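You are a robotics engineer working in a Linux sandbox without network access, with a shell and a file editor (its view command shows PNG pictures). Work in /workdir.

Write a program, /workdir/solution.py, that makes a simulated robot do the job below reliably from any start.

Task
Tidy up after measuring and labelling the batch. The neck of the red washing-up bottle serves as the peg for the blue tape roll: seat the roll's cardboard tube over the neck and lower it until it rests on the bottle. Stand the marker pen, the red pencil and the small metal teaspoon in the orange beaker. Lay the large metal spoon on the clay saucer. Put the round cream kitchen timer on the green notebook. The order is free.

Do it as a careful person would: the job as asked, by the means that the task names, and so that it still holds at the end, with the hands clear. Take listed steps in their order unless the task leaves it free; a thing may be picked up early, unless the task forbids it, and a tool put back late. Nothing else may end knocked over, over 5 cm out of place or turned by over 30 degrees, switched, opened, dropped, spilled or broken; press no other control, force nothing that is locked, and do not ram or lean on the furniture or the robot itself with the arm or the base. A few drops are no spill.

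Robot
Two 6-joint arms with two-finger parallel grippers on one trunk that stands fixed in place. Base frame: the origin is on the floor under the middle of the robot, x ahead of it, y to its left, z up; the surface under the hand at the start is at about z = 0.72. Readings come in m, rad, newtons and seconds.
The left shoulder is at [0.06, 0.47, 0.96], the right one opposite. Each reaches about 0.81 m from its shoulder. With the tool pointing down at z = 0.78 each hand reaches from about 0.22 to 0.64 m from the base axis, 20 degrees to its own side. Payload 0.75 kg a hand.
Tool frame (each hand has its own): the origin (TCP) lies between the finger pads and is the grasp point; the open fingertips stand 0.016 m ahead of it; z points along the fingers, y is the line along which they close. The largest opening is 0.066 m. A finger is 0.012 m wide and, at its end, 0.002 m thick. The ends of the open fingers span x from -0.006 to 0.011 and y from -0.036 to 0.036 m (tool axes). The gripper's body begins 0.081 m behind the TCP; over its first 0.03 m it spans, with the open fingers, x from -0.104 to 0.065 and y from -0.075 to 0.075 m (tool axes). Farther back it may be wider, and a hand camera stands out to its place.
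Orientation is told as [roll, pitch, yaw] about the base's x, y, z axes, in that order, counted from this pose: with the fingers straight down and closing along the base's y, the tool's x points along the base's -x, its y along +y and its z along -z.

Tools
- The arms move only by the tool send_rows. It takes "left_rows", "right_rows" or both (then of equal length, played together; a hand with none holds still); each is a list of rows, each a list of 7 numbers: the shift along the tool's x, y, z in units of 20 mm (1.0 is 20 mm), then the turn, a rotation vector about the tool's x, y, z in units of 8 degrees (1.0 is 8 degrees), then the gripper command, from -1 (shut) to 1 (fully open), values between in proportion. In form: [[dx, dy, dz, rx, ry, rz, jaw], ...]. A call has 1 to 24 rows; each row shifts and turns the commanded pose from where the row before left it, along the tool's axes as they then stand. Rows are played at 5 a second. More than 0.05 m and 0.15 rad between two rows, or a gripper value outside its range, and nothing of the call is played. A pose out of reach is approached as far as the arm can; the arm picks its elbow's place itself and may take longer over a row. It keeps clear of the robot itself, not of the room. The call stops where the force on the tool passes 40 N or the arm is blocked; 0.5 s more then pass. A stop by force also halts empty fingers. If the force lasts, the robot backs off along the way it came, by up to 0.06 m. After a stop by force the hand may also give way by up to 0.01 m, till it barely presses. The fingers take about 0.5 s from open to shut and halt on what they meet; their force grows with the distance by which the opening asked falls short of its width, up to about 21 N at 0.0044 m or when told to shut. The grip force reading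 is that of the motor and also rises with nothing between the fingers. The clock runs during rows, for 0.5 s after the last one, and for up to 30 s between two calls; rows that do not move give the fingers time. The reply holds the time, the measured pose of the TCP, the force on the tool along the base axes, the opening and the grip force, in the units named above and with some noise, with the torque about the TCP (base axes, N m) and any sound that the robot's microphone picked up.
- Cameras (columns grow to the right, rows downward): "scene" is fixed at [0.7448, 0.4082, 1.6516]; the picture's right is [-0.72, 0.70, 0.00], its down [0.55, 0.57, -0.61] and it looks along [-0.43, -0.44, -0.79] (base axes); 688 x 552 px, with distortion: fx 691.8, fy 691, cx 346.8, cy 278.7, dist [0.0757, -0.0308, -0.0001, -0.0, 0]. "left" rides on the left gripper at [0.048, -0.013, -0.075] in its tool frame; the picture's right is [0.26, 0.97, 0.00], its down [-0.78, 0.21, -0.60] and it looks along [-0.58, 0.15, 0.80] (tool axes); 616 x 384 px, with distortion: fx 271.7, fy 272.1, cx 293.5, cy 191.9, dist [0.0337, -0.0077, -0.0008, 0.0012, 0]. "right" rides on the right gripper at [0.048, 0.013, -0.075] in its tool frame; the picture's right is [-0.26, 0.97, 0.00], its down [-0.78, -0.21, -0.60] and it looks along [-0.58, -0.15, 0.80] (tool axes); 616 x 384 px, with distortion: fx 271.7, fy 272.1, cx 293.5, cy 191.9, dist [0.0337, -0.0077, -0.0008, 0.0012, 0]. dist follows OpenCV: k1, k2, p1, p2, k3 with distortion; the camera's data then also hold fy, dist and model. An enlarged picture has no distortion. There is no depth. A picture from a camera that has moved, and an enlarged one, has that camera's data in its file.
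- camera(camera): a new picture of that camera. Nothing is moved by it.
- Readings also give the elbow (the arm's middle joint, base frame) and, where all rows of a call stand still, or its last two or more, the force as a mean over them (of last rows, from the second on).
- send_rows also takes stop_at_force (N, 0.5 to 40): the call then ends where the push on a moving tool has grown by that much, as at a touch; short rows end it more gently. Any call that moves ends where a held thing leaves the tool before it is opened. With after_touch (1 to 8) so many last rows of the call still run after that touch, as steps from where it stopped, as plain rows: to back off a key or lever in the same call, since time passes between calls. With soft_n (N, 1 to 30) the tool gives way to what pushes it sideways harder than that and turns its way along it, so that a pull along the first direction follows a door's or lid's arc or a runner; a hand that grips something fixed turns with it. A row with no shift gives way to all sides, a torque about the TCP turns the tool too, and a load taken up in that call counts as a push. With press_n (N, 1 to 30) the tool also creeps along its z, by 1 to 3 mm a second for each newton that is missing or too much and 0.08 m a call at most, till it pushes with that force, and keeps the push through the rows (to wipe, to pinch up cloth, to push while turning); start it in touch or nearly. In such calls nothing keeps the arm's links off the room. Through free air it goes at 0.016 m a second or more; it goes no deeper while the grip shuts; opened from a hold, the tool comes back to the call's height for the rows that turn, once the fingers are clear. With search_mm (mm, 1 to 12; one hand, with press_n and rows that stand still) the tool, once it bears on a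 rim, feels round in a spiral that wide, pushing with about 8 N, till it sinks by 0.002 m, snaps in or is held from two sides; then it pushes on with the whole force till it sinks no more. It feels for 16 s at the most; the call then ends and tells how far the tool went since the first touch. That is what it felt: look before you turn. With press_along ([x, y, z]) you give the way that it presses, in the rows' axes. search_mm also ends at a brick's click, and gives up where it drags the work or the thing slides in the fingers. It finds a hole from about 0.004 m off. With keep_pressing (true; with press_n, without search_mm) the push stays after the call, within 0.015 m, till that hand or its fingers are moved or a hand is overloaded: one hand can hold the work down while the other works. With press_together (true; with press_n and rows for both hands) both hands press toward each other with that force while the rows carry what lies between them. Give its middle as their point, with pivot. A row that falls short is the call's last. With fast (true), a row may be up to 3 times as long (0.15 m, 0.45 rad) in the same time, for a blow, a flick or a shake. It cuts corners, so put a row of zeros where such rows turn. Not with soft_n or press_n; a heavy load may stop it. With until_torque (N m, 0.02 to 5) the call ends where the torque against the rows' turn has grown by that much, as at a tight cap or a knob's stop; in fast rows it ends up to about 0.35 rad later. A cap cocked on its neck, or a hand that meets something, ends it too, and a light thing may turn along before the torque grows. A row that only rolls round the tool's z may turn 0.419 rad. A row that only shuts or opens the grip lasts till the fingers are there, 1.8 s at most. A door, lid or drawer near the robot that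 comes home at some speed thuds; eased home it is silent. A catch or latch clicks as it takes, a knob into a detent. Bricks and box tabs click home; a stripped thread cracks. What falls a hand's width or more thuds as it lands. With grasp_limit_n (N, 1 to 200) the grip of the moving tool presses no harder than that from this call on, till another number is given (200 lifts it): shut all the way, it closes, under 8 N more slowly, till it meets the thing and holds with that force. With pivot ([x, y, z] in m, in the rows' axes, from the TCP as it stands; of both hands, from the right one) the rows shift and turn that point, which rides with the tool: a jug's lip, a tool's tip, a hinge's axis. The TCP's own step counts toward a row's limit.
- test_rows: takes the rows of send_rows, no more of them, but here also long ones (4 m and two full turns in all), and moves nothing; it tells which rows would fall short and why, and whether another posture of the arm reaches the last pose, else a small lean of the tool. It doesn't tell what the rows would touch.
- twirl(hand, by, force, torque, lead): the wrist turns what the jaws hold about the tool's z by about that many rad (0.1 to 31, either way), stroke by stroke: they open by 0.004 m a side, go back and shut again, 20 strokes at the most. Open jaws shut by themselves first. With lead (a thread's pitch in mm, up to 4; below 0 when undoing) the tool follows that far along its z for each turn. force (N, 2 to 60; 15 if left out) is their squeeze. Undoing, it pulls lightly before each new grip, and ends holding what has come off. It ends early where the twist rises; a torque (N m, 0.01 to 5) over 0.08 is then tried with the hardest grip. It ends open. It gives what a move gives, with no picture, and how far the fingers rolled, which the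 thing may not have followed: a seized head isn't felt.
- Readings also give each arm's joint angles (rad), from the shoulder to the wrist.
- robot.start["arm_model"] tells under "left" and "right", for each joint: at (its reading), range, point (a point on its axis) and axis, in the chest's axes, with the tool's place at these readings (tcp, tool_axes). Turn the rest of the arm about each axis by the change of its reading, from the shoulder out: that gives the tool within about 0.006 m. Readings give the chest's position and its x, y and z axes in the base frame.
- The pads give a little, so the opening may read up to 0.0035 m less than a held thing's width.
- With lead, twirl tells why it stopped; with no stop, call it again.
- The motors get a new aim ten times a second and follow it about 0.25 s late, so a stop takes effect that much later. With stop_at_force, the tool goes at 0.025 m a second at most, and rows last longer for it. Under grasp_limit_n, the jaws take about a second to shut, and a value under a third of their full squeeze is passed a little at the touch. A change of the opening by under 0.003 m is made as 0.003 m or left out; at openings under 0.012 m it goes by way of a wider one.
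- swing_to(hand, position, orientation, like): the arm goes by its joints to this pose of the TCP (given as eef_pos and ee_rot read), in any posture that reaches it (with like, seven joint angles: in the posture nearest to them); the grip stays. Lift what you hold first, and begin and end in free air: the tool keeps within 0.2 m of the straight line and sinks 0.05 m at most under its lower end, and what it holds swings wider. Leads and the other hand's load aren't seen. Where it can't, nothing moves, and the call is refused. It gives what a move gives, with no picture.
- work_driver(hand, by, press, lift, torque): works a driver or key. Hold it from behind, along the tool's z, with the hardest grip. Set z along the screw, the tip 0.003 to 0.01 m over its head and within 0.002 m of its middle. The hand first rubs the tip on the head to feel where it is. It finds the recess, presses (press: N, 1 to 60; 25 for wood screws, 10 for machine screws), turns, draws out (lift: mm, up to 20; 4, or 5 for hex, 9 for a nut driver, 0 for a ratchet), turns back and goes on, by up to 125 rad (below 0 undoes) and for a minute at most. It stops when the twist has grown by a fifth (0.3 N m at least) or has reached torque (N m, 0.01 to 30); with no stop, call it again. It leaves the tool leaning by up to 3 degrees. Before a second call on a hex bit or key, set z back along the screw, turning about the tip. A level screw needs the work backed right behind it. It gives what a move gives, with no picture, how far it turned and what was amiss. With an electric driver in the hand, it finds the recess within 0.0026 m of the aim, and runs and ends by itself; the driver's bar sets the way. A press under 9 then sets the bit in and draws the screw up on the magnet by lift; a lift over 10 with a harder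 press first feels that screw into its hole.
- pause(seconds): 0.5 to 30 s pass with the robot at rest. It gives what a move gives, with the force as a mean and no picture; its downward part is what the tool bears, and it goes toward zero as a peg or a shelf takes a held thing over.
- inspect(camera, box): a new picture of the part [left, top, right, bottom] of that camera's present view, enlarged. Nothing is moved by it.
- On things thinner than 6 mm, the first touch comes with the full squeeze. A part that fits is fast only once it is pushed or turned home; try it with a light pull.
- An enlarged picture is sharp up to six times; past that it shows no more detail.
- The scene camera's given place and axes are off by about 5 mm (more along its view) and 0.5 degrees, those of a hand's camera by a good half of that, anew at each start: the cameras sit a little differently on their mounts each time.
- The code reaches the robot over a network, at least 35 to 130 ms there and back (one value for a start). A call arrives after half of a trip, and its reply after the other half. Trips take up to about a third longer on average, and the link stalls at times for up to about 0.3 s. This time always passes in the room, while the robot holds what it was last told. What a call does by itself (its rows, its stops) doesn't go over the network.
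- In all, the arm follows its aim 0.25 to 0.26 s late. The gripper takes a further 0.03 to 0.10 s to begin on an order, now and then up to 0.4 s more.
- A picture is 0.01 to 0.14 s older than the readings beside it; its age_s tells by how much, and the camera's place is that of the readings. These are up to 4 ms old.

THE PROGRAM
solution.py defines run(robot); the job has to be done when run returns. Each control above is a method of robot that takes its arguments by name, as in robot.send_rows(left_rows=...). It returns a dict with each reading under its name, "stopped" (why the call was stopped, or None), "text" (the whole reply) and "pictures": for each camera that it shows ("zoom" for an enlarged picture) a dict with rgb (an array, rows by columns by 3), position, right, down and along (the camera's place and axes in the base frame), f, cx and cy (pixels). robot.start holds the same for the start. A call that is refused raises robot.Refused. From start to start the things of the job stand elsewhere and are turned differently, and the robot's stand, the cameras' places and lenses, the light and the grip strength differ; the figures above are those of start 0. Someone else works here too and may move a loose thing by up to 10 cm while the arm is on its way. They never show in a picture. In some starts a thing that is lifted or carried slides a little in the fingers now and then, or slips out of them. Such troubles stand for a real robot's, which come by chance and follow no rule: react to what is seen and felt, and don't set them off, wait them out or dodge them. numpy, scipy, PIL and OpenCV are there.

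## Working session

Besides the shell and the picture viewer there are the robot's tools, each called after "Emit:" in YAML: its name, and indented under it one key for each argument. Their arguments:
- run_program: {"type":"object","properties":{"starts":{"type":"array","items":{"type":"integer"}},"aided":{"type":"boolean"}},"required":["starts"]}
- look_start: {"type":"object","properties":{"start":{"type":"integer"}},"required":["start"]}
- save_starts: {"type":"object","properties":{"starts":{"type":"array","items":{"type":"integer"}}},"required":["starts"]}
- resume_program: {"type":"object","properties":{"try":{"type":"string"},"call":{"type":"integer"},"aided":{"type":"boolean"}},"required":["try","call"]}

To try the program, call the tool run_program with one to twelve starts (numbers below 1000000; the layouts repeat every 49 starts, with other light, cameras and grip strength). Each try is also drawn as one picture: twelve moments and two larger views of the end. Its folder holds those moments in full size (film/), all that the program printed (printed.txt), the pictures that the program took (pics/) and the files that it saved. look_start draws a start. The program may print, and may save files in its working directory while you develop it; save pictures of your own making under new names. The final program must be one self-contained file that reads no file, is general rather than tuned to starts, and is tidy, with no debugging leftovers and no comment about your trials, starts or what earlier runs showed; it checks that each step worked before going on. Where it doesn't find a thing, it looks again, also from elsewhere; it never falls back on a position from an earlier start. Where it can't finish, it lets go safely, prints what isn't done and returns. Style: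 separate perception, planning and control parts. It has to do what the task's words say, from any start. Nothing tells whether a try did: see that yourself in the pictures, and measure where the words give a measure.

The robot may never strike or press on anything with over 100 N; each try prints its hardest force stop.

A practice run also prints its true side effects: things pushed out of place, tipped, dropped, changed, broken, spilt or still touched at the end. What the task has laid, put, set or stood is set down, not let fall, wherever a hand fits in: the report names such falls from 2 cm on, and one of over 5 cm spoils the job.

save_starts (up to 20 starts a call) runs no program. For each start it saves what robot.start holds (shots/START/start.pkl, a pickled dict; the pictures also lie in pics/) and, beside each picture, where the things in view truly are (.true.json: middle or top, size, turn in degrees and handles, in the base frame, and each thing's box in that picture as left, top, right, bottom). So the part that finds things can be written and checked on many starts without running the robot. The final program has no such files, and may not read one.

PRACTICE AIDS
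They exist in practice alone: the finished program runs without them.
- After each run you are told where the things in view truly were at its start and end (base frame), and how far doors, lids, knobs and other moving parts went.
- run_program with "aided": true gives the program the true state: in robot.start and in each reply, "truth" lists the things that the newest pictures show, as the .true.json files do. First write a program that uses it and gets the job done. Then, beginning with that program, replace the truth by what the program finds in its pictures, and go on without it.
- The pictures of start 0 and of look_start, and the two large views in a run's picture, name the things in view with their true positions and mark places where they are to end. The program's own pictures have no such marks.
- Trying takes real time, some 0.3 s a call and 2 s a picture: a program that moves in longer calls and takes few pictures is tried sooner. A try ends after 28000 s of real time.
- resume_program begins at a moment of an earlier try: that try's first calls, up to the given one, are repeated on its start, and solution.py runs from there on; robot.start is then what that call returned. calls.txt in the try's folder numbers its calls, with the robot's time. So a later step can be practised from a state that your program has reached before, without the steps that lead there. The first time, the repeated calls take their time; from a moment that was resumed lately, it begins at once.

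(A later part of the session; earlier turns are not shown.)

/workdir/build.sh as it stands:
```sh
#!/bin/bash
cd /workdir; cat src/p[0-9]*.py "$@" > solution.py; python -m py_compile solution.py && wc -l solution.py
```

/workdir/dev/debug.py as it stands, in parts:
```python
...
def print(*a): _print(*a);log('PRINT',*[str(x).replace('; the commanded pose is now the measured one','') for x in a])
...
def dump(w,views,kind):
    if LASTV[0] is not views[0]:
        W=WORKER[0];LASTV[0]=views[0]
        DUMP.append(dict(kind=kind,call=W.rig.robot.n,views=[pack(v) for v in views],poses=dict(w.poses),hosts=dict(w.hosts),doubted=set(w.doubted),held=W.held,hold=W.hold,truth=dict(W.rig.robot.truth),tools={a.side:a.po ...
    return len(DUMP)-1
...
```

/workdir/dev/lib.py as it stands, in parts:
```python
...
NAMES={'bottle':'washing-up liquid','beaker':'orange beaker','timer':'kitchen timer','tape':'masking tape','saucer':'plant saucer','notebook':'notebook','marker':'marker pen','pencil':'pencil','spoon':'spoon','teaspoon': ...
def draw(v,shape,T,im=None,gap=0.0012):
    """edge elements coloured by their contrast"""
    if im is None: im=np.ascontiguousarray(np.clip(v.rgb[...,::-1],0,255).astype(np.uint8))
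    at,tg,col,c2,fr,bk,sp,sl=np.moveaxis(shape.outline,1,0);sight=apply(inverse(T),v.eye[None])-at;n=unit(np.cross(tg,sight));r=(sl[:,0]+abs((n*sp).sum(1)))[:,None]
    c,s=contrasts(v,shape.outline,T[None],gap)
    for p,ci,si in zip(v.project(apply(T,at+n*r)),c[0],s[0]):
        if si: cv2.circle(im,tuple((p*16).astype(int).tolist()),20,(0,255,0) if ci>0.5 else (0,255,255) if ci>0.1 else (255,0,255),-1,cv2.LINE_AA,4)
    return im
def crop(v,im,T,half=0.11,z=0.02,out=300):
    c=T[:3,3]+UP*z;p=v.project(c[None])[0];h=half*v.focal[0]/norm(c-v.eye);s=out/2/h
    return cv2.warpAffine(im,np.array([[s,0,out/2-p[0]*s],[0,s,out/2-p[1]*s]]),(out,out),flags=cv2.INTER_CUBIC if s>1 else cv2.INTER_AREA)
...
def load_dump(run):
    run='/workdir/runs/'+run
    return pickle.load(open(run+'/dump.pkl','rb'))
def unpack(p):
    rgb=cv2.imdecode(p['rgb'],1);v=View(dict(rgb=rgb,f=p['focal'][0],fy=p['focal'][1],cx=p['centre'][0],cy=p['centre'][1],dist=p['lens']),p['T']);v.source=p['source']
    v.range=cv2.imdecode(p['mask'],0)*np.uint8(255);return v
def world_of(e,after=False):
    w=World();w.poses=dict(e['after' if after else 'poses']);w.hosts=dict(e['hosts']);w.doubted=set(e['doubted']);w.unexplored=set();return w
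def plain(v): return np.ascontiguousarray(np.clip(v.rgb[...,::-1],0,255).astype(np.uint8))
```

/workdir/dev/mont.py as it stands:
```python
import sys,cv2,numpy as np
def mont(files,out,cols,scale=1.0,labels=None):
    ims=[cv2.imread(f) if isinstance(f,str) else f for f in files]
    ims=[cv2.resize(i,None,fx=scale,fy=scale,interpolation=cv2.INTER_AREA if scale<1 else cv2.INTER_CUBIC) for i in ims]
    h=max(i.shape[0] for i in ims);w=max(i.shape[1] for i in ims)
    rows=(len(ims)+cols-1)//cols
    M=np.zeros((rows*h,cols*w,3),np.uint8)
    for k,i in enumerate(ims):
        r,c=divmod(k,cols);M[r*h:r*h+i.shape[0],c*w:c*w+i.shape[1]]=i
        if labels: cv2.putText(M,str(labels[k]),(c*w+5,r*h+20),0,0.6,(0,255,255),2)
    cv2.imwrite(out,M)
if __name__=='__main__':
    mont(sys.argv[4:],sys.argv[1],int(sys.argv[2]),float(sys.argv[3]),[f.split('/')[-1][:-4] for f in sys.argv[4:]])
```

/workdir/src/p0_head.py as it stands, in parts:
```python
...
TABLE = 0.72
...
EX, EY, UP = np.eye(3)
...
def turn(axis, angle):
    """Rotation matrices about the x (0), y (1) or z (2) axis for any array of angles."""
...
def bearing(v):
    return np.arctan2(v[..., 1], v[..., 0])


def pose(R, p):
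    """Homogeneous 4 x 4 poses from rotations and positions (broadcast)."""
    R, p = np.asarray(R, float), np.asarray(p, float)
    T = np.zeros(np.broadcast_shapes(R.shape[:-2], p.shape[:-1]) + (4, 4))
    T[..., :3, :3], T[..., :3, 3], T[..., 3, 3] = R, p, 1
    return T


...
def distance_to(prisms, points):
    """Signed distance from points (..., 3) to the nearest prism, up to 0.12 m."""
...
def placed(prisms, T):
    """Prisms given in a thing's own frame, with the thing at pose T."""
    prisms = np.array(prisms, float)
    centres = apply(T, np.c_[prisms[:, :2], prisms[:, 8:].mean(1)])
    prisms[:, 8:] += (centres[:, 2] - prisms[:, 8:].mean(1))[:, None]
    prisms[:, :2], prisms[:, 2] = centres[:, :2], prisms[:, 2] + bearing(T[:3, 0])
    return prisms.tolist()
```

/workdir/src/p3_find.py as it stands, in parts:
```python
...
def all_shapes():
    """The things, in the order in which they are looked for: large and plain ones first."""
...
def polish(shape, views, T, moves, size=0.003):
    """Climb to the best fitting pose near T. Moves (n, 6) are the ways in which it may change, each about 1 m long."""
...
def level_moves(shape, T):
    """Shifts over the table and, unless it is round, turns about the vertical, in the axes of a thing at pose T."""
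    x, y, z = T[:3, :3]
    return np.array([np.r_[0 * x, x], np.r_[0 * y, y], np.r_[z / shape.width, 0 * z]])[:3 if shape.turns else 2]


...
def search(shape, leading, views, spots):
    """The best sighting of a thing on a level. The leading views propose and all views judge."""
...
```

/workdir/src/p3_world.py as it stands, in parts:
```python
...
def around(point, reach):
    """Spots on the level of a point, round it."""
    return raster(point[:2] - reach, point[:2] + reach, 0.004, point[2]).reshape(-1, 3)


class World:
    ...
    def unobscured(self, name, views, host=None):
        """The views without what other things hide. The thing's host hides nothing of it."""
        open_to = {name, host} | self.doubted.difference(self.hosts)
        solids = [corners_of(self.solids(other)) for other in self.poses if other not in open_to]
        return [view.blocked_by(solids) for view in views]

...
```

View /workdir/runs/061_start42/film.png

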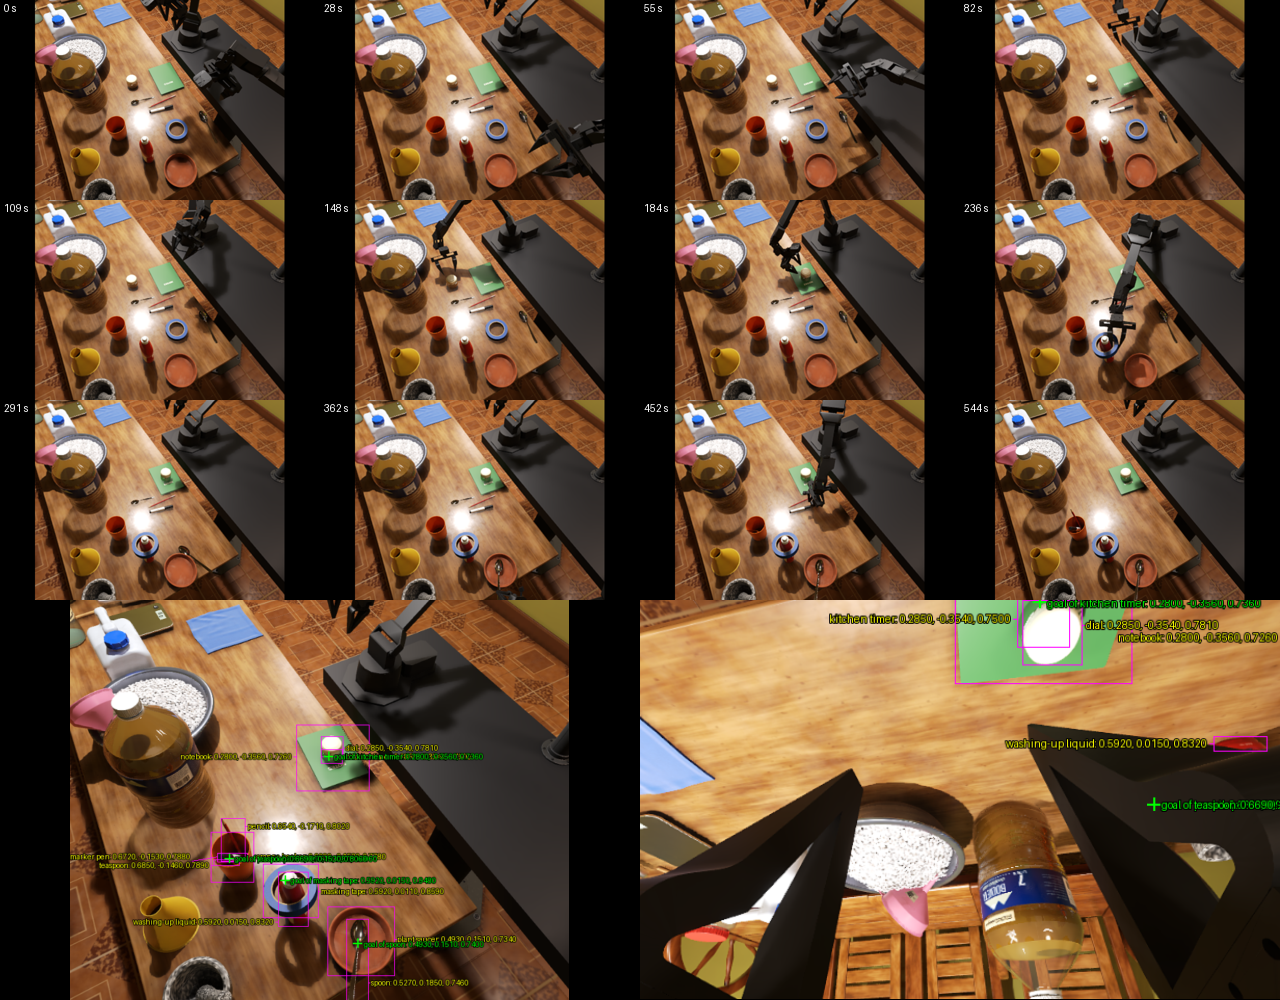

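View /workdir/runs/062_start48/film.png

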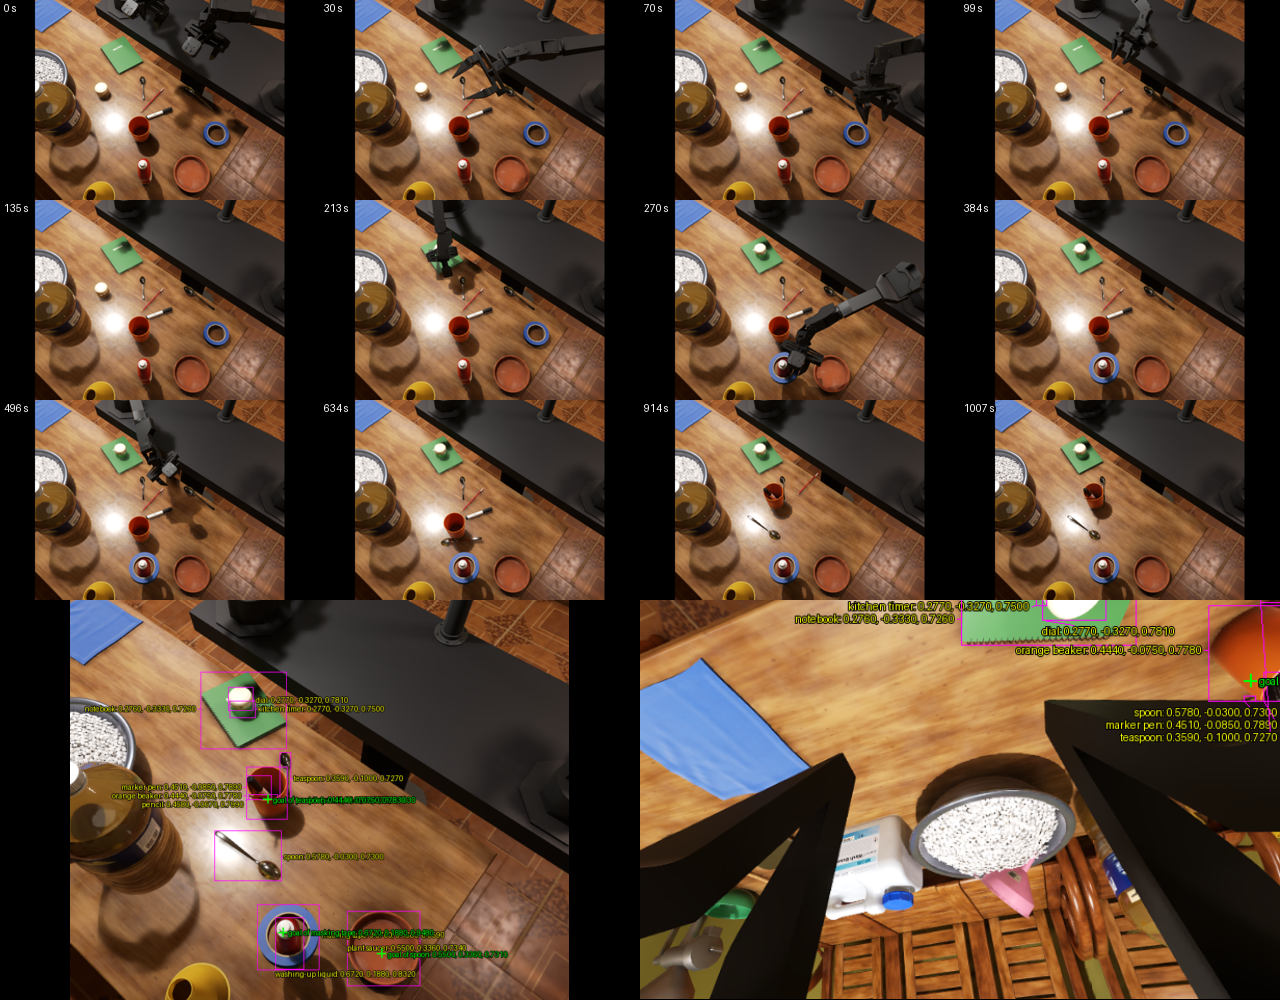

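```bash
cd /workdir && cp solution.py dev/solution_v13.py && ./build.sh dev/debug.py
```

```text
2323 solution.py
```

Emit:
run_program:
  starts: [48]
  aided: true

```text
start 48: the program ran to its end; ended at 1701 s after 1086 calls; force stops 0; side effects: tablespoon on the floor; picture: runs/063_start48/film.png
truly, at the start (base frame, m): kitchen timer middle [0.506, -0.238, 0.737], turned -22.0 degrees; notebook middle [0.276, -0.333, 0.726], turned 162.0 degrees; spoon middle [0.228, 0.154, 0.729], turned -92.0 degrees; plant saucer middle [0.55, 0.336, 0.734], turned -10.0 degrees; marker pen middle [0.419, 0.054, 0.729], turned 151.0 degrees; orange beaker middle [0.552, 0.055, 0.778], turned 1.0 degrees; pencil middle [0.38, -0.02, 0.724], turned 0.0 degrees; teaspoon middle [0.361, -0.1, 0.727], turned -136.0 degrees; masking tape middle [0.335, 0.32, 0.732], turned 111.0 degrees; washing-up liquid middle [0.672, 0.188, 0.832], turned 45.0 degrees; dial middle [0.506, -0.238, 0.768], turned to 0.0 degrees (shut 0.0, open 355.0)
truly, at the end (base frame, m): kitchen timer middle [0.275, -0.325, 0.75], turned -103.0 degrees; notebook middle [0.276, -0.333, 0.726], turned 162.0 degrees; plant saucer middle [0.55, 0.336, 0.734], turned -10.0 degrees; marker pen middle [0.566, 0.055, 0.79], turned 0.0 degrees; orange beaker middle [0.553, 0.055, 0.778], turned 1.0 degrees; pencil middle [0.555, 0.04, 0.798], turned 126.0 degrees; teaspoon middle [0.364, -0.104, 0.727], turned -141.0 degrees; masking tape middle [0.672, 0.188, 0.861], turned -68.0 degrees; washing-up liquid middle [0.672, 0.188, 0.832], turned 45.0 degrees; dial middle [0.275, -0.325, 0.781], turned to 0.1 degrees (shut 0.0, open 355.0)
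truly, parts that move: dial turns from 0 (shut) to 355 (open) degrees: 0 at the start, 0 to 0.1 on the way, 0.1 at the end
the left arm was stopped: stopped in row 7 (left hand): the held thing left the tool; the commanded pose is now the measured one
the left arm was stopped: stopped in row 7 (left hand): the held thing left the tool; the commanded pose is now the measured one
the spoon is not where it was
the left hand did not get the spoon
the left hand did not get the spoon
the left hand did not get the spoon
the left hand did not get the spoon
the teaspoon is not where it was
the right hand did not get the teaspoon
the teaspoon is not to be seen
the left arm was stopped: stopped in row 6 (left hand): the held thing left the tool; the commanded pose is now the measured one
the right arm was stopped: stopped in row 4 (right hand): the held thing left the tool; the commanded pose is now the measured one
the left hand did not get the spoon
the left hand did not get the spoon
the left hand did not get the spoon
the left hand did not get the spoon
the left hand did not get the spoon
the teaspoon is not to be seen
the left hand did not get the spoon
the left hand did not get the spoon
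the left hand did not get the spoon
the left hand did not get the spoon
the left hand did not get the spoon
the teaspoon is not to be seen
not done: the spoon is not known to be on or in the saucer
not done: the teaspoon is not known to be on or in the beaker
```

```bash
cd /workdir && cut -c1-190 runs/063_start48/log.txt | head -110
```

```text
  77    retake right moved -0,0,0
 179 PLAN timer  right 0.3 [0.88 0.63 0.04]
 207    shut call 85 w 61.0 tcp 502,-231,23
 211    likeness 0.66 true 506,-238,66 yaw -23.0 tilt 0
 211    take call 88 w 61.0 true 506,-238,66 yaw -23.0 tilt 0 
 221   #4 in hand 0.94 resid -3,5,0 tilt-0 -> shift -0,-0,6 swing 6 resid -2,7,5 tilt-6
 226   #5 in hand 0.97 resid -0,6,5 tilt+6
 226   #5 track notebook here 0.86/1.1 other 0.96 by 6 at 275,-327,0 yaw 162 moved 0.7  
 233   #6 track notebook here 0.86/0.9 other 0.98 by 5 at 274,-332,0 yaw 162 moved 5.5  true 276,-333,6 yaw 162.0 tilt 0
 243    lower -1/4 0/4 0/4 1/4 1/4 1/5 0/5 miss -0,2,-0
 246    set_down call 110 w  true 275,-325,30 yaw -103.0 tilt 0 thought 275,-325,43
 256   #7 confirm timer 0.85 at 276,-322,13 yaw 162 moved 2.8  
 258 PLAN tape  left 1.2 [0.59 0.98 0.14]
 287    shut call 138 w 19.0 tcp 363,278,25
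 290 PRINT the left arm was stopped: stopped in row 7 (left hand): the held thing left the tool
 293    retake left moved -1,0,-1
 307   #10 track tape here 0.54/0.7 other 0.93 by 4 at 336,319,0 yaw 0 moved 0.0  
 332   #11 refine tape s 0.83/2.0 at 337,316,0 yaw 0 moved 3.7  
 334 PLAN tape  left 1.2 [0.54 0.97 0.1 ]
 344   #12 track tape here 0.76/0.3 other 0.78 by 1 at 337,316,0 yaw 0 moved 0.0  
 350   #13 track tape here 0.92/0.4 other 0.91 by 0 at 337,316,0 yaw 0 moved 0.0  
 358    shut call 186 w 18.4 tcp 350,268,25
 360 PRINT the left arm was stopped: stopped in row 7 (left hand): the held thing left the tool
 364    retake left moved -1,0,-1
 379   #14 track tape here 0.32/0.7 other 0.93 by 6 at 336,309,0 yaw 0 moved 6.2  true 335,310,12 yaw 124.0 tilt 0
 405   #15 refine tape s 0.82/2.2 at 336,310,0 yaw 0 moved 0.3  
 406 PLAN tape  left 1.2 [0.58 0.97 0.62]
 417   #16 track tape here 0.81/0.3 other 0.82 by 1 at 336,310,0 yaw 0 moved 0.0  
 424   #17 track tape here 0.95/0.5 other 0.96 by 1 at 336,310,0 yaw 0 moved 0.1  
 431    shut call 234 w 19.0 tcp 359,267,25
 434    take call 235 w 18.0 true 337,308,61 yaw 123.0 tilt 1 
 451   #18 in hand 0.92 resid -0,1,-1 tilt+0 -> shift 1,2,1 swing -1 resid -0,-1,0 tilt-0
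 466    lower -2/4 -3/4 0/3 0/4 miss 1,0,-0
 470    set_down call 257 w  true 672,188,141 yaw -68.0 tilt 1 thought 672,187,140
 482   #20 confirm tape 0 tilt 1 0.92 at 671,187,128 yaw 41 moved 0.6  
 483 PLAN spoon  left 2.1 [0.61 0.77 0.67]
 493   #21 track spoon here 0.69/0.9 other 0.82 by 6 at 378,-80,0 yaw -135 moved 0.0 DOUBT true 228,154,9 yaw -92.0 tilt 0
 496   #22 track spoon here 0.69/0.8 other 0.82 by 6 at 378,-80,0 yaw -135 moved 0.0 DOUBT true 228,154,9 yaw -92.0 tilt 0
 496 PRINT the spoon is not where it was
 511 PLAN spoon  left 2.1 [0.6  0.77 0.67]
 521   #24 track spoon here 0.72/0.9 other 0.81 by 6 at 378,-79,0 yaw -135 moved 0.7  
 529   #25 track spoon here 0.76/0.9 other 0.74 by 3 at 378,-79,0 yaw -135 moved 0.0  
 534    shut call 300 w 0.0 tcp 398,-56,21
 534 PRINT the left hand did not get the spoon
 548 PLAN spoon  left 2.2 [0.6  0.78 0.68]
 560   #27 track spoon here 0.63/1.3 other 0.73 by 3 at 380,-78,0 yaw -136 moved 2.5  
 568   #28 track spoon here 0.71/1.2 other 0.71 by 1 at 379,-79,0 yaw -135 moved 1.2  
 576    shut call 331 w 0.0 tcp 398,-59,21
 576 PRINT the left hand did not get the spoon
 592 PLAN spoon  left 2.8 [0.43 0.82 0.67]
 602   #30 track spoon here 0.79/1.1 other 0.78 by 5 at 379,-78,0 yaw -135 moved 0.5  
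 609   #31 track spoon here 0.65/0.8 other 0.78 by 11 at 378,-80,0 yaw -133 moved 4.4  true 228,154,9 yaw -92.0 tilt 0
 615    shut call 360 w 0.0 tcp 394,-58,20
 615 PRINT the left hand did not get the spoon
 632   #32 track pencil here 0.01/0.7 other 0.91 by 77 at 455,3,0 yaw 1 moved 77.0  true 454,2,4 yaw 0.0 tilt 0
 632   #32 track spoon here 0.44/1.0 other 0.64 by 192 at 378,-80,0 yaw -133 moved 0.0  
 634 PLAN spoon  left 2.2 [0.78 0.74 0.53]
 645   #33 track spoon here 0.46/1.4 other 0.72 by 192 at 379,-80,0 yaw -136 moved 4.5  true 228,154,9 yaw -92.0 tilt 0
 656   #34 track spoon here 0.61/1.2 other 0.62 by 192 at 380,-78,0 yaw -136 moved 1.7  
 661    shut call 390 w 0.0 tcp 404,-53,21
 661 PRINT the left hand did not get the spoon
 683 PLAN teaspoon  none
 684 PLAN teaspoon relay right 1.7 [0.7 0.9 0. ]
 687 PLAN teaspoon  right 0.3 [0.63 0.48 0.45]
 704   #36 track teaspoon here 0.54/1.4 other 0.79 by 142 at 234,136,0 yaw 89 moved 0.0 DOUBT true 360,-99,7 yaw -137.0 tilt 18
 709   #37 track teaspoon here 0.55/1.4 other 0.78 by 142 at 234,136,0 yaw 89 moved 0.0 DOUBT true 360,-99,7 yaw -137.0 tilt 18
 709 PRINT the teaspoon is not where it was
 729 PLAN teaspoon  none
 731 PLAN teaspoon relay right 1.7 [0.7  0.91 0.  ]
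 733 PLAN teaspoon  right 0.3 [0.61 0.48 0.34]
 751   #39 track teaspoon here 0.56/1.4 other 0.79 by 142 at 234,137,0 yaw 90 moved 1.7  
 761   #40 track teaspoon here 0.54/1.4 other 0.76 by 142 at 234,137,0 yaw 90 moved 0.1  
 770    shut call 437 w 0.0 tcp 243,111,21
 770 PRINT the right hand did not get the teaspoon
 788   #41 track teaspoon here 0.15/0.9 other 0.37 by 145 at 234,137,0 yaw 90 moved 0.0 DOUBT true 360,-99,7 yaw -137.0 tilt 18
 789   #41 find teaspoon s 0.36/0.9 at 234,137,0 yaw 90 moved 0.0 DOUBT true 360,-99,7 yaw -137.0 tilt 18
 902   #42 track teaspoon here 0.15/2.4 other 0.46 by 128 at 234,137,0 yaw 90 moved 0.0 DOUBT true 360,-99,7 yaw -137.0 tilt 18
 907   #42 find teaspoon s 0.41/0.8 s 0.40/1.6 at 234,137,0 yaw 90 moved 0.0 DOUBT true 360,-99,7 yaw -137.0 tilt 18
 907 PRINT the teaspoon is not to be seen
 909 PLAN marker  left 0.2 [0.6  0.5  0.19]
 951    shut call 504 w 19.0 tcp 367,82,19
 953 PRINT the left arm was stopped: stopped in row 6 (left hand): the held thing left the tool
 958    retake left moved -0,0,-2
 978   #45 track marker here -0.09/0.6 other 0.80 by 12 at 408,47,0 yaw 150 moved 11.6  true 408,47,10 yaw 152.0 tilt 54
 978   #45 track teaspoon here 0.15/0.9 other 0.44 by 185 at 234,137,0 yaw 90 moved 0.0 DOUBT true 360,-99,7 yaw -137.0 tilt 18
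 979   #45 find teaspoon s 0.71/0.6 at 412,61,0 yaw 149 moved 201.6  true 360,-99,7 yaw -137.0 tilt 18
1015   #46 refine marker s 0.87/0.8 at 409,48,0 yaw 152 moved 2.1  
1017 PLAN marker  left 2.2 [0.59 0.02 0.34]
1044    shut call 550 w 16.7 tcp 360,65,25
1046    take call 551 w 16.7 true 408,49,60 yaw 153.0 tilt 56 
1059   #49 in hand 0.98 resid 0,-2,-0 tilt+2 -> shift -3,2,1 swing 1 resid 0,-0,3 tilt+1
1075    lower -1/4 0/4 -1/4 -1/5 miss 1,-1,-1
1080    set_down call 567 w  true 565,54,69 yaw -1.0 tilt 70 thought 563,55,66
1096   #51 track teaspoon here 0.04/1.0 other 0.57 by 143 at 432,9,0 yaw 4 moved 143.3  true 360,-99,7 yaw -137.0 tilt 18
1134   #52 refine pencil s 0.75/0.7 at 455,2,0 yaw 0 moved 0.8  
1138 PLAN pencil  right 2.4 [0.6  0.58 0.07]
1154   #53 track pencil here 0.72/0.3 other 0.77 by 1 at 455,2,0 yaw 0 moved 0.4  
1163   #54 track pencil here 0.88/0.4 other 0.88 by 0 at 455,2,0 yaw 0 moved 0.3  
1171    shut call 609 w 6.8 tcp 384,4,16
1173    take call 610 w 6.8 true 454,5,53 yaw 0.0 tilt 0 
1178 PRINT the right arm was stopped: stopped in row 4 (right hand): the held thing left the tool
1182    retake right moved -1,-1,-2
1200   #55 track teaspoon here 0.58/0.4 other 0.75 by 43 at 432,9,0 yaw 4 moved 0.0  
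1238   #56 refine pencil s 0.87/0.6 at 411,14,0 yaw -179 moved 172.5  true 402,12,4 yaw 0.0 tilt 0
1242 PLAN pencil  left 1.1 [0.55 0.53 0.  ]
1279    shut call 660 w 6.1 tcp 342,11,15
1281    take call 661 w 6.1 true 402,12,54 yaw 1.0 tilt 1 
1297   #59 in hand 0.83 resid -1,-1,10 tilt-0 -> shift -2,-1,0 swing 1 resid -1,0,8 tilt+0
1317    lower -2/4 -2/4 0/4 2/6 miss -2,-1,2
1323    set_down call 680 w  true 555,40,78 yaw 126.0 tilt 59 thought 557,39,79
```

```bash
cd /workdir/dev && python - <<'E'
from lib import *
D=load_dump('063_start48')
for n,e in enumerate(D[:30]):
    P=e.get('after',e['poses']);o=[]
    for k in ('spoon','teaspoon'):
        t=e['truth'].get(NAMES[k])
        o+=[k,None if k not in P else (np.round(P[k][:2,3]*1000).tolist(),round(np.degrees(bearing(P[k][:3,0])))),t and (t['centre'],t['yaw'])]
    print(n,e['kind'],e['call'],len(e['views']),*o)
E
```

```text
0 find 10 1 spoon ([378.0, -80.0], -135) ([0.228, 0.154, 0.729], -92.0) teaspoon ([234.0, 136.0], 89) ([0.361, -0.1, 0.727], -136.0)
1 track 65 1 spoon ([378.0, -80.0], -135) ([0.228, 0.154, 0.729], -92.0) teaspoon ([234.0, 136.0], 89) ([0.361, -0.1, 0.727], -136.0)
2 track 74 2 spoon ([378.0, -80.0], -135) ([0.228, 0.154, 0.729], -92.0) teaspoon ([234.0, 136.0], 89) ([0.361, -0.1, 0.727], -136.0)
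3 track 79 2 spoon ([378.0, -80.0], -135) ([0.228, 0.154, 0.729], -92.0) teaspoon ([234.0, 136.0], 89) ([0.361, -0.1, 0.727], -136.0)
4 hand 92 2 spoon ([378.0, -80.0], -135) ([0.228, 0.154, 0.729], -92.0) teaspoon ([234.0, 136.0], 89) ([0.361, -0.1, 0.727], -136.0)
5 hand 95 2 spoon ([378.0, -80.0], -135) ([0.228, 0.154, 0.729], -92.0) teaspoon ([234.0, 136.0], 89) ([0.361, -0.1, 0.727], -136.0)
6 track 99 2 spoon ([378.0, -80.0], -135) ([0.228, 0.154, 0.729], -92.0) teaspoon ([234.0, 136.0], 89) ([0.361, -0.1, 0.727], -136.0)
7 track 119 1 spoon ([378.0, -80.0], -135) ([0.228, 0.154, 0.729], -92.0) teaspoon ([234.0, 136.0], 89) ([0.361, -0.1, 0.727], -136.0)
8 track 123 2 spoon ([378.0, -80.0], -135) ([0.228, 0.154, 0.729], -92.0) teaspoon ([234.0, 136.0], 89) ([0.361, -0.1, 0.727], -136.0)
9 track 128 2 spoon ([378.0, -80.0], -135) ([0.228, 0.154, 0.729], -92.0) teaspoon ([234.0, 136.0], 89) ([0.361, -0.1, 0.727], -136.0)
10 track 153 1 spoon ([378.0, -80.0], -135) ([0.228, 0.154, 0.729], -92.0) teaspoon ([234.0, 136.0], 89) ([0.361, -0.1, 0.727], -136.0)
11 refine 169 4 spoon ([378.0, -80.0], -135) ([0.228, 0.154, 0.729], -92.0) teaspoon ([234.0, 136.0], 89) ([0.361, -0.1, 0.727], -136.0)
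12 track 173 2 spoon ([378.0, -80.0], -135) ([0.228, 0.154, 0.729], -92.0) teaspoon ([234.0, 136.0], 89) ([0.361, -0.1, 0.727], -136.0)
13 track 179 2 spoon ([378.0, -80.0], -135) ([0.228, 0.154, 0.729], -92.0) teaspoon ([234.0, 136.0], 89) ([0.361, -0.1, 0.727], -136.0)
14 track 201 1 spoon ([378.0, -80.0], -135) ([0.228, 0.154, 0.729], -92.0) teaspoon ([234.0, 136.0], 89) ([0.361, -0.1, 0.727], -136.0)
15 refine 217 4 spoon ([378.0, -80.0], -135) ([0.228, 0.154, 0.729], -92.0) teaspoon ([234.0, 136.0], 89) ([0.361, -0.1, 0.727], -136.0)
16 track 221 2 spoon ([378.0, -80.0], -135) ([0.228, 0.154, 0.729], -92.0) teaspoon ([234.0, 136.0], 89) ([0.361, -0.1, 0.727], -136.0)
17 track 228 2 spoon ([378.0, -80.0], -135) ([0.228, 0.154, 0.729], -92.0) teaspoon ([234.0, 136.0], 89) ([0.361, -0.1, 0.727], -136.0)
18 hand 241 2 spoon ([378.0, -80.0], -135) ([0.228, 0.154, 0.729], -92.0) teaspoon ([234.0, 136.0], 89) ([0.361, -0.1, 0.727], -136.0)
19 track 249 2 spoon ([378.0, -80.0], -135) ([0.228, 0.154, 0.729], -92.0) teaspoon ([234.0, 136.0], 89) ([0.361, -0.1, 0.727], -136.0)
20 track 267 1 spoon ([378.0, -80.0], -135) ([0.228, 0.154, 0.729], -92.0) teaspoon ([234.0, 136.0], 89) ([0.361, -0.1, 0.727], -136.0)
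21 track 271 2 spoon ([378.0, -80.0], -135) ([0.228, 0.154, 0.729], -92.0) teaspoon ([234.0, 136.0], 89) ([0.361, -0.1, 0.727], -136.0)
22 track 273 2 spoon ([378.0, -80.0], -135) ([0.228, 0.154, 0.729], -92.0) teaspoon ([234.0, 136.0], 89) ([0.361, -0.1, 0.727], -136.0)
23 track 284 1 spoon ([378.0, -80.0], -135) ([0.228, 0.154, 0.729], -92.0) teaspoon ([234.0, 136.0], 89) ([0.361, -0.1, 0.727], -136.0)
24 track 288 2 spoon ([378.0, -79.0], -135) ([0.228, 0.154, 0.729], -92.0) teaspoon ([234.0, 136.0], 89) ([0.361, -0.1, 0.727], -136.0)
25 track 294 2 spoon ([378.0, -79.0], -135) ([0.228, 0.154, 0.729], -92.0) teaspoon ([234.0, 136.0], 89) ([0.361, -0.1, 0.727], -136.0)
26 track 313 1 spoon ([378.0, -79.0], -135) ([0.228, 0.154, 0.729], -92.0) teaspoon ([234.0, 136.0], 89) ([0.361, -0.1, 0.727], -136.0)
27 track 317 2 spoon ([380.0, -78.0], -136) ([0.228, 0.154, 0.729], -92.0) teaspoon ([234.0, 136.0], 89) ([0.361, -0.1, 0.727], -136.0)
28 track 322 2 spoon ([379.0, -79.0], -135) ([0.228, 0.154, 0.729], -92.0) teaspoon ([234.0, 136.0], 89) ([0.361, -0.1, 0.727], -136.0)
29 track 344 1 spoon ([379.0, -79.0], -135) ([0.228, 0.154, 0.729], -92.0) teaspoon ([234.0, 136.0], 89) ([0.361, -0.1, 0.727], -136.0)
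```

```bash
cd /workdir/dev && cat > t90.py <<'E'
from lib import *
D=load_dump('063_start48');SH=all_shapes();ims=[];lab=[]
e=D[1];v=unpack(e['views'][0]);P=e['after']
TR={k:pose(turn(2,np.radians(e['truth'][NAMES[k]]['yaw'])),[*e['truth'][NAMES[k]]['centre'][:2],TABLE]) for k in ('spoon','teaspoon')}
for place in ('spoon','teaspoon'):
    ims.append(crop(v,plain(v),TR[place],0.12,0.0,450));lab.append('real '+place)
    for k in ('spoon','teaspoon'):
        s=SH[k];b=search(s,[v],[v],around(TR[place][:3,3],0.1))
        print(k,'at real',place,'fit %.2f ev %.2f shown %.2f'%(b.fit,b.evidence,b.shown),np.round(b.T[:2,3]*1000),round(np.degrees(bearing(b.T[:3,0]))))
        ims.append(crop(v,draw(v,s,b.T),TR[place],0.12,0.0,450));lab.append('%s %.2f'%(k,b.fit))
for k in TR:
    b=polish(SH[k],[v],TR[k],level_moves(SH[k],TR[k]));print('truth',k,'%.2f'%b.fit,np.round(b.T[:2,3]*1000))
mont(ims,'m.png',3,1,lab)
E
python t90.py
```

```text
spoon at real spoon fit 0.68 ev 0.39 shown 1.02 [236. 151.] -86
teaspoon at real spoon fit 0.69 ev 0.37 shown 0.95 [234. 127.] 84
spoon at real teaspoon fit 0.65 ev 0.36 shown 1.02 [380. -82.] -134
teaspoon at real teaspoon fit 0.84 ev 0.51 shown 0.94 [ 362. -101.] -136
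truth spoon 0.66 [234. 156.]
truth teaspoon 0.83 [ 362. -100.]
```

View /workdir/dev/m.png

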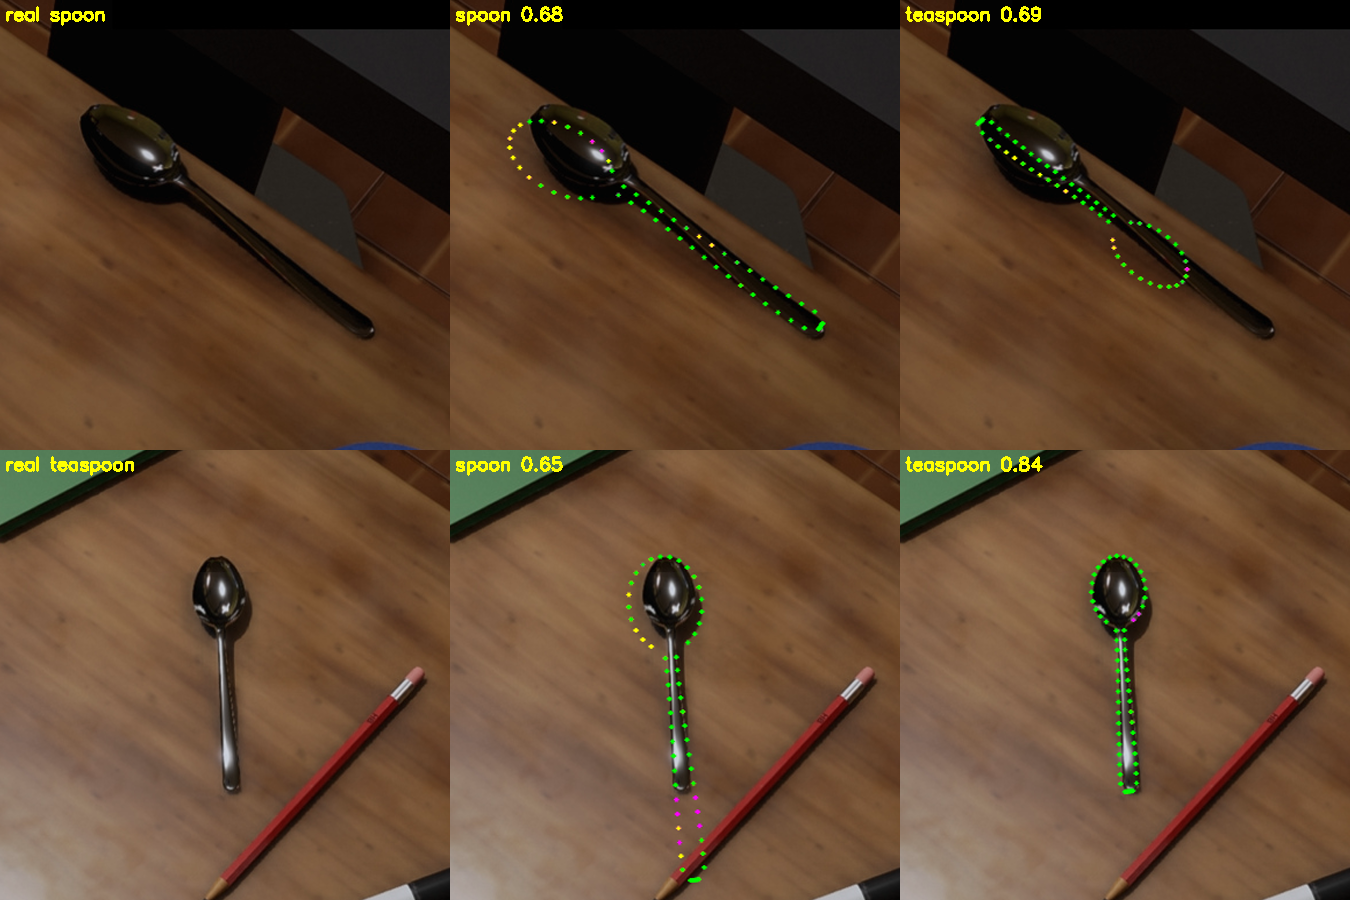

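```bash
cd /workdir/dev && cat > t91.py <<'E'
from lib import *
import glob,os
from multiprocessing import Pool
K=('spoon','teaspoon')
def one(run):
    try: D=load_dump(run)
    except Exception: return
    if len(D)<2 or len(D[1]['views'])!=1: return
    e=D[1]
    if not e.get('truth') or any(NAMES[k] not in e['truth'] for k in K): return
    try: v=unpack(e['views'][0])
    except Exception: return
    w=world_of(e,'after' in e)
    for k in K: w.poses.pop(k,None)
    views=w.unobscured('spoon',[v]);E=np.zeros((2,2))
    for j,place in enumerate(K):
        t=e['truth'][NAMES[place]];T=pose(turn(2,np.radians(t['yaw'])),[*t['centre'][:2],TABLE])
        spots=around(T[:3,3],0.12);spots=spots[distance_to(placed(w.shapes[place].solids,T),spots+UP*0.008)<0.012]
        for i,k in enumerate(K): E[i,j]=search(w.shapes[k],views,views,spots).evidence
    return run,E
runs=[os.path.basename(os.path.dirname(p)) for p in sorted(glob.glob('/workdir/runs/0[3-9]*/dump.pkl'))]
with Pool(2) as p: R=[r for r in p.map(one,runs) if r]
pickle.dump(R,open('t91.pkl','wb'));print(len(R))
M=np.array([[E[0,0]-E[0,1],E[1,1]-E[1,0],E[0,0]+E[1,1]-E[0,1]-E[1,0]] for _,E in R])
for q in (0,2,10,50): print('p%d'%q,'spoon first, teaspoon first, together',np.percentile(M,q,0))
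for (r,E),m in zip(R,M):
    if m[:2].min()<0.06: print(r,np.round(E.ravel(),2),np.round(m,2))
E
OMP_NUM_THREADS=1 timeout 575 python t91.py
```

```text
113
p0 spoon first, teaspoon first, together [ 0.07  -0.164 -0.057]
p2 spoon first, teaspoon first, together [ 0.086 -0.135  0.112]
p10 spoon first, teaspoon first, together [ 0.135 -0.033  0.162]
p50 spoon first, teaspoon first, together [0.216 0.06  0.296]
035_start22 [0.56 0.38 0.49 0.51] [0.17 0.02 0.19]
035_start57 [0.56 0.28 0.35 0.4 ] [0.28 0.05 0.33]
039_start2 [0.6  0.33 0.41 0.46] [0.26 0.05 0.31]
039_start22 [0.56 0.39 0.49 0.51] [0.17 0.01 0.19]
039_start3 [0.47 0.22 0.41 0.36] [ 0.25 -0.05  0.2 ]
039_start5 [0.51 0.34 0.5  0.49] [ 0.17 -0.01  0.16]
039_start57 [0.5  0.28 0.36 0.39] [0.21 0.03 0.24]
039_start62 [0.59 0.27 0.47 0.49] [0.32 0.02 0.34]
040_start2 [0.59 0.33 0.42 0.46] [0.26 0.04 0.3 ]
040_start5 [0.51 0.34 0.5  0.49] [ 0.17 -0.01  0.16]
041_start2 [0.59 0.33 0.41 0.46] [0.26 0.04 0.3 ]
041_start3 [0.47 0.23 0.41 0.36] [ 0.24 -0.05  0.19]
041_start5 [0.51 0.34 0.5  0.49] [ 0.17 -0.01  0.16]
041_start57 [0.49 0.29 0.35 0.4 ] [0.21 0.05 0.26]
041_start62 [0.58 0.33 0.47 0.49] [0.26 0.02 0.28]
042_start2 [0.6  0.33 0.41 0.46] [0.26 0.04 0.31]
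042_start22 [0.56 0.38 0.5  0.51] [0.18 0.01 0.19]
042_start3 [0.47 0.23 0.41 0.36] [ 0.24 -0.06  0.19]
042_start5 [0.51 0.34 0.5  0.49] [ 0.17 -0.01  0.16]
042_start57 [0.49 0.28 0.35 0.4 ] [0.21 0.05 0.26]
043_start2 [0.59 0.33 0.41 0.46] [0.26 0.05 0.3 ]
043_start57 [0.56 0.28 0.35 0.4 ] [0.28 0.05 0.33]
044_start101 [0.58 0.29 0.57 0.43] [ 0.3  -0.14  0.16]
044_start102 [0.48 0.3  0.39 0.45] [0.18 0.06 0.23]
044_start109 [0.59 0.29 0.5  0.55] [0.29 0.05 0.34]
044_start110 [0.54 0.31 0.55 0.55] [0.24 0.   0.24]
045_start111 [0.55 0.27 0.43 0.44] [0.28 0.01 0.29]
045_start113 [0.53 0.36 0.51 0.56] [0.17 0.05 0.21]
045_start116 [0.47 0.24 0.44 0.46] [0.24 0.02 0.26]
046_start105 [0.48 0.29 0.38 0.35] [ 0.2  -0.03  0.16]
046_start107 [0.58 0.29 0.53 0.51] [ 0.29 -0.02  0.27]
046_start108 [0.51 0.35 0.51 0.45] [ 0.16 -0.06  0.11]
046_start119 [0.47 0.3  0.49 0.54] [0.16 0.05 0.21]
049_start102 [0.48 0.29 0.4  0.45] [0.18 0.05 0.23]
049_start149 [0.62 0.36 0.45 0.45] [0.26 0.   0.26]
049_start57 [0.56 0.29 0.35 0.4 ] [0.28 0.05 0.33]
050_start157 [0.57 0.36 0.55 0.46] [ 0.21 -0.08  0.12]
050_start158 [0.63 0.27 0.5  0.5 ] [ 0.35 -0.01  0.35]
051_start166 [0.33 0.22 0.38 0.21] [ 0.11 -0.16 -0.06]
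052_start168 [0.51 0.31 0.45 0.44] [ 0.2  -0.01  0.2 ]
052_start169 [0.58 0.32 0.5  0.48] [ 0.26 -0.03  0.24]
052_start196 [0.54 0.28 0.47 0.45] [ 0.26 -0.02  0.24]
052_start198 [0.61 0.33 0.52 0.54] [0.28 0.02 0.3 ]
052_start208 [0.5  0.27 0.44 0.46] [0.23 0.02 0.25]
056_start32 [0.5  0.2  0.37 0.43] [0.3  0.06 0.36]
056_start77 [0.53 0.31 0.47 0.47] [0.21 0.01 0.22]
056_start82 [0.39 0.27 0.39 0.38] [ 0.12 -0.    0.12]
057_start78 [0.47 0.33 0.49 0.49] [ 0.14 -0.    0.14]
058_start80 [0.59 0.33 0.52 0.38] [ 0.26 -0.14  0.12]
059_start171 [0.54 0.27 0.5  0.47] [ 0.27 -0.04  0.23]
059_start172 [0.45 0.35 0.45 0.46] [0.1  0.01 0.11]
059_start175 [0.57 0.27 0.53 0.44] [ 0.3  -0.09  0.22]
059_start181 [0.52 0.21 0.38 0.35] [ 0.31 -0.03  0.28]
059_start182 [0.63 0.39 0.52 0.52] [ 0.24 -0.01  0.24]
060_start110 [0.57 0.31 0.54 0.55] [0.27 0.01 0.28]
060_start172 [0.45 0.35 0.45 0.46] [0.1  0.01 0.11]
060_start199 [0.51 0.2  0.52 0.39] [ 0.31 -0.13  0.18]
```

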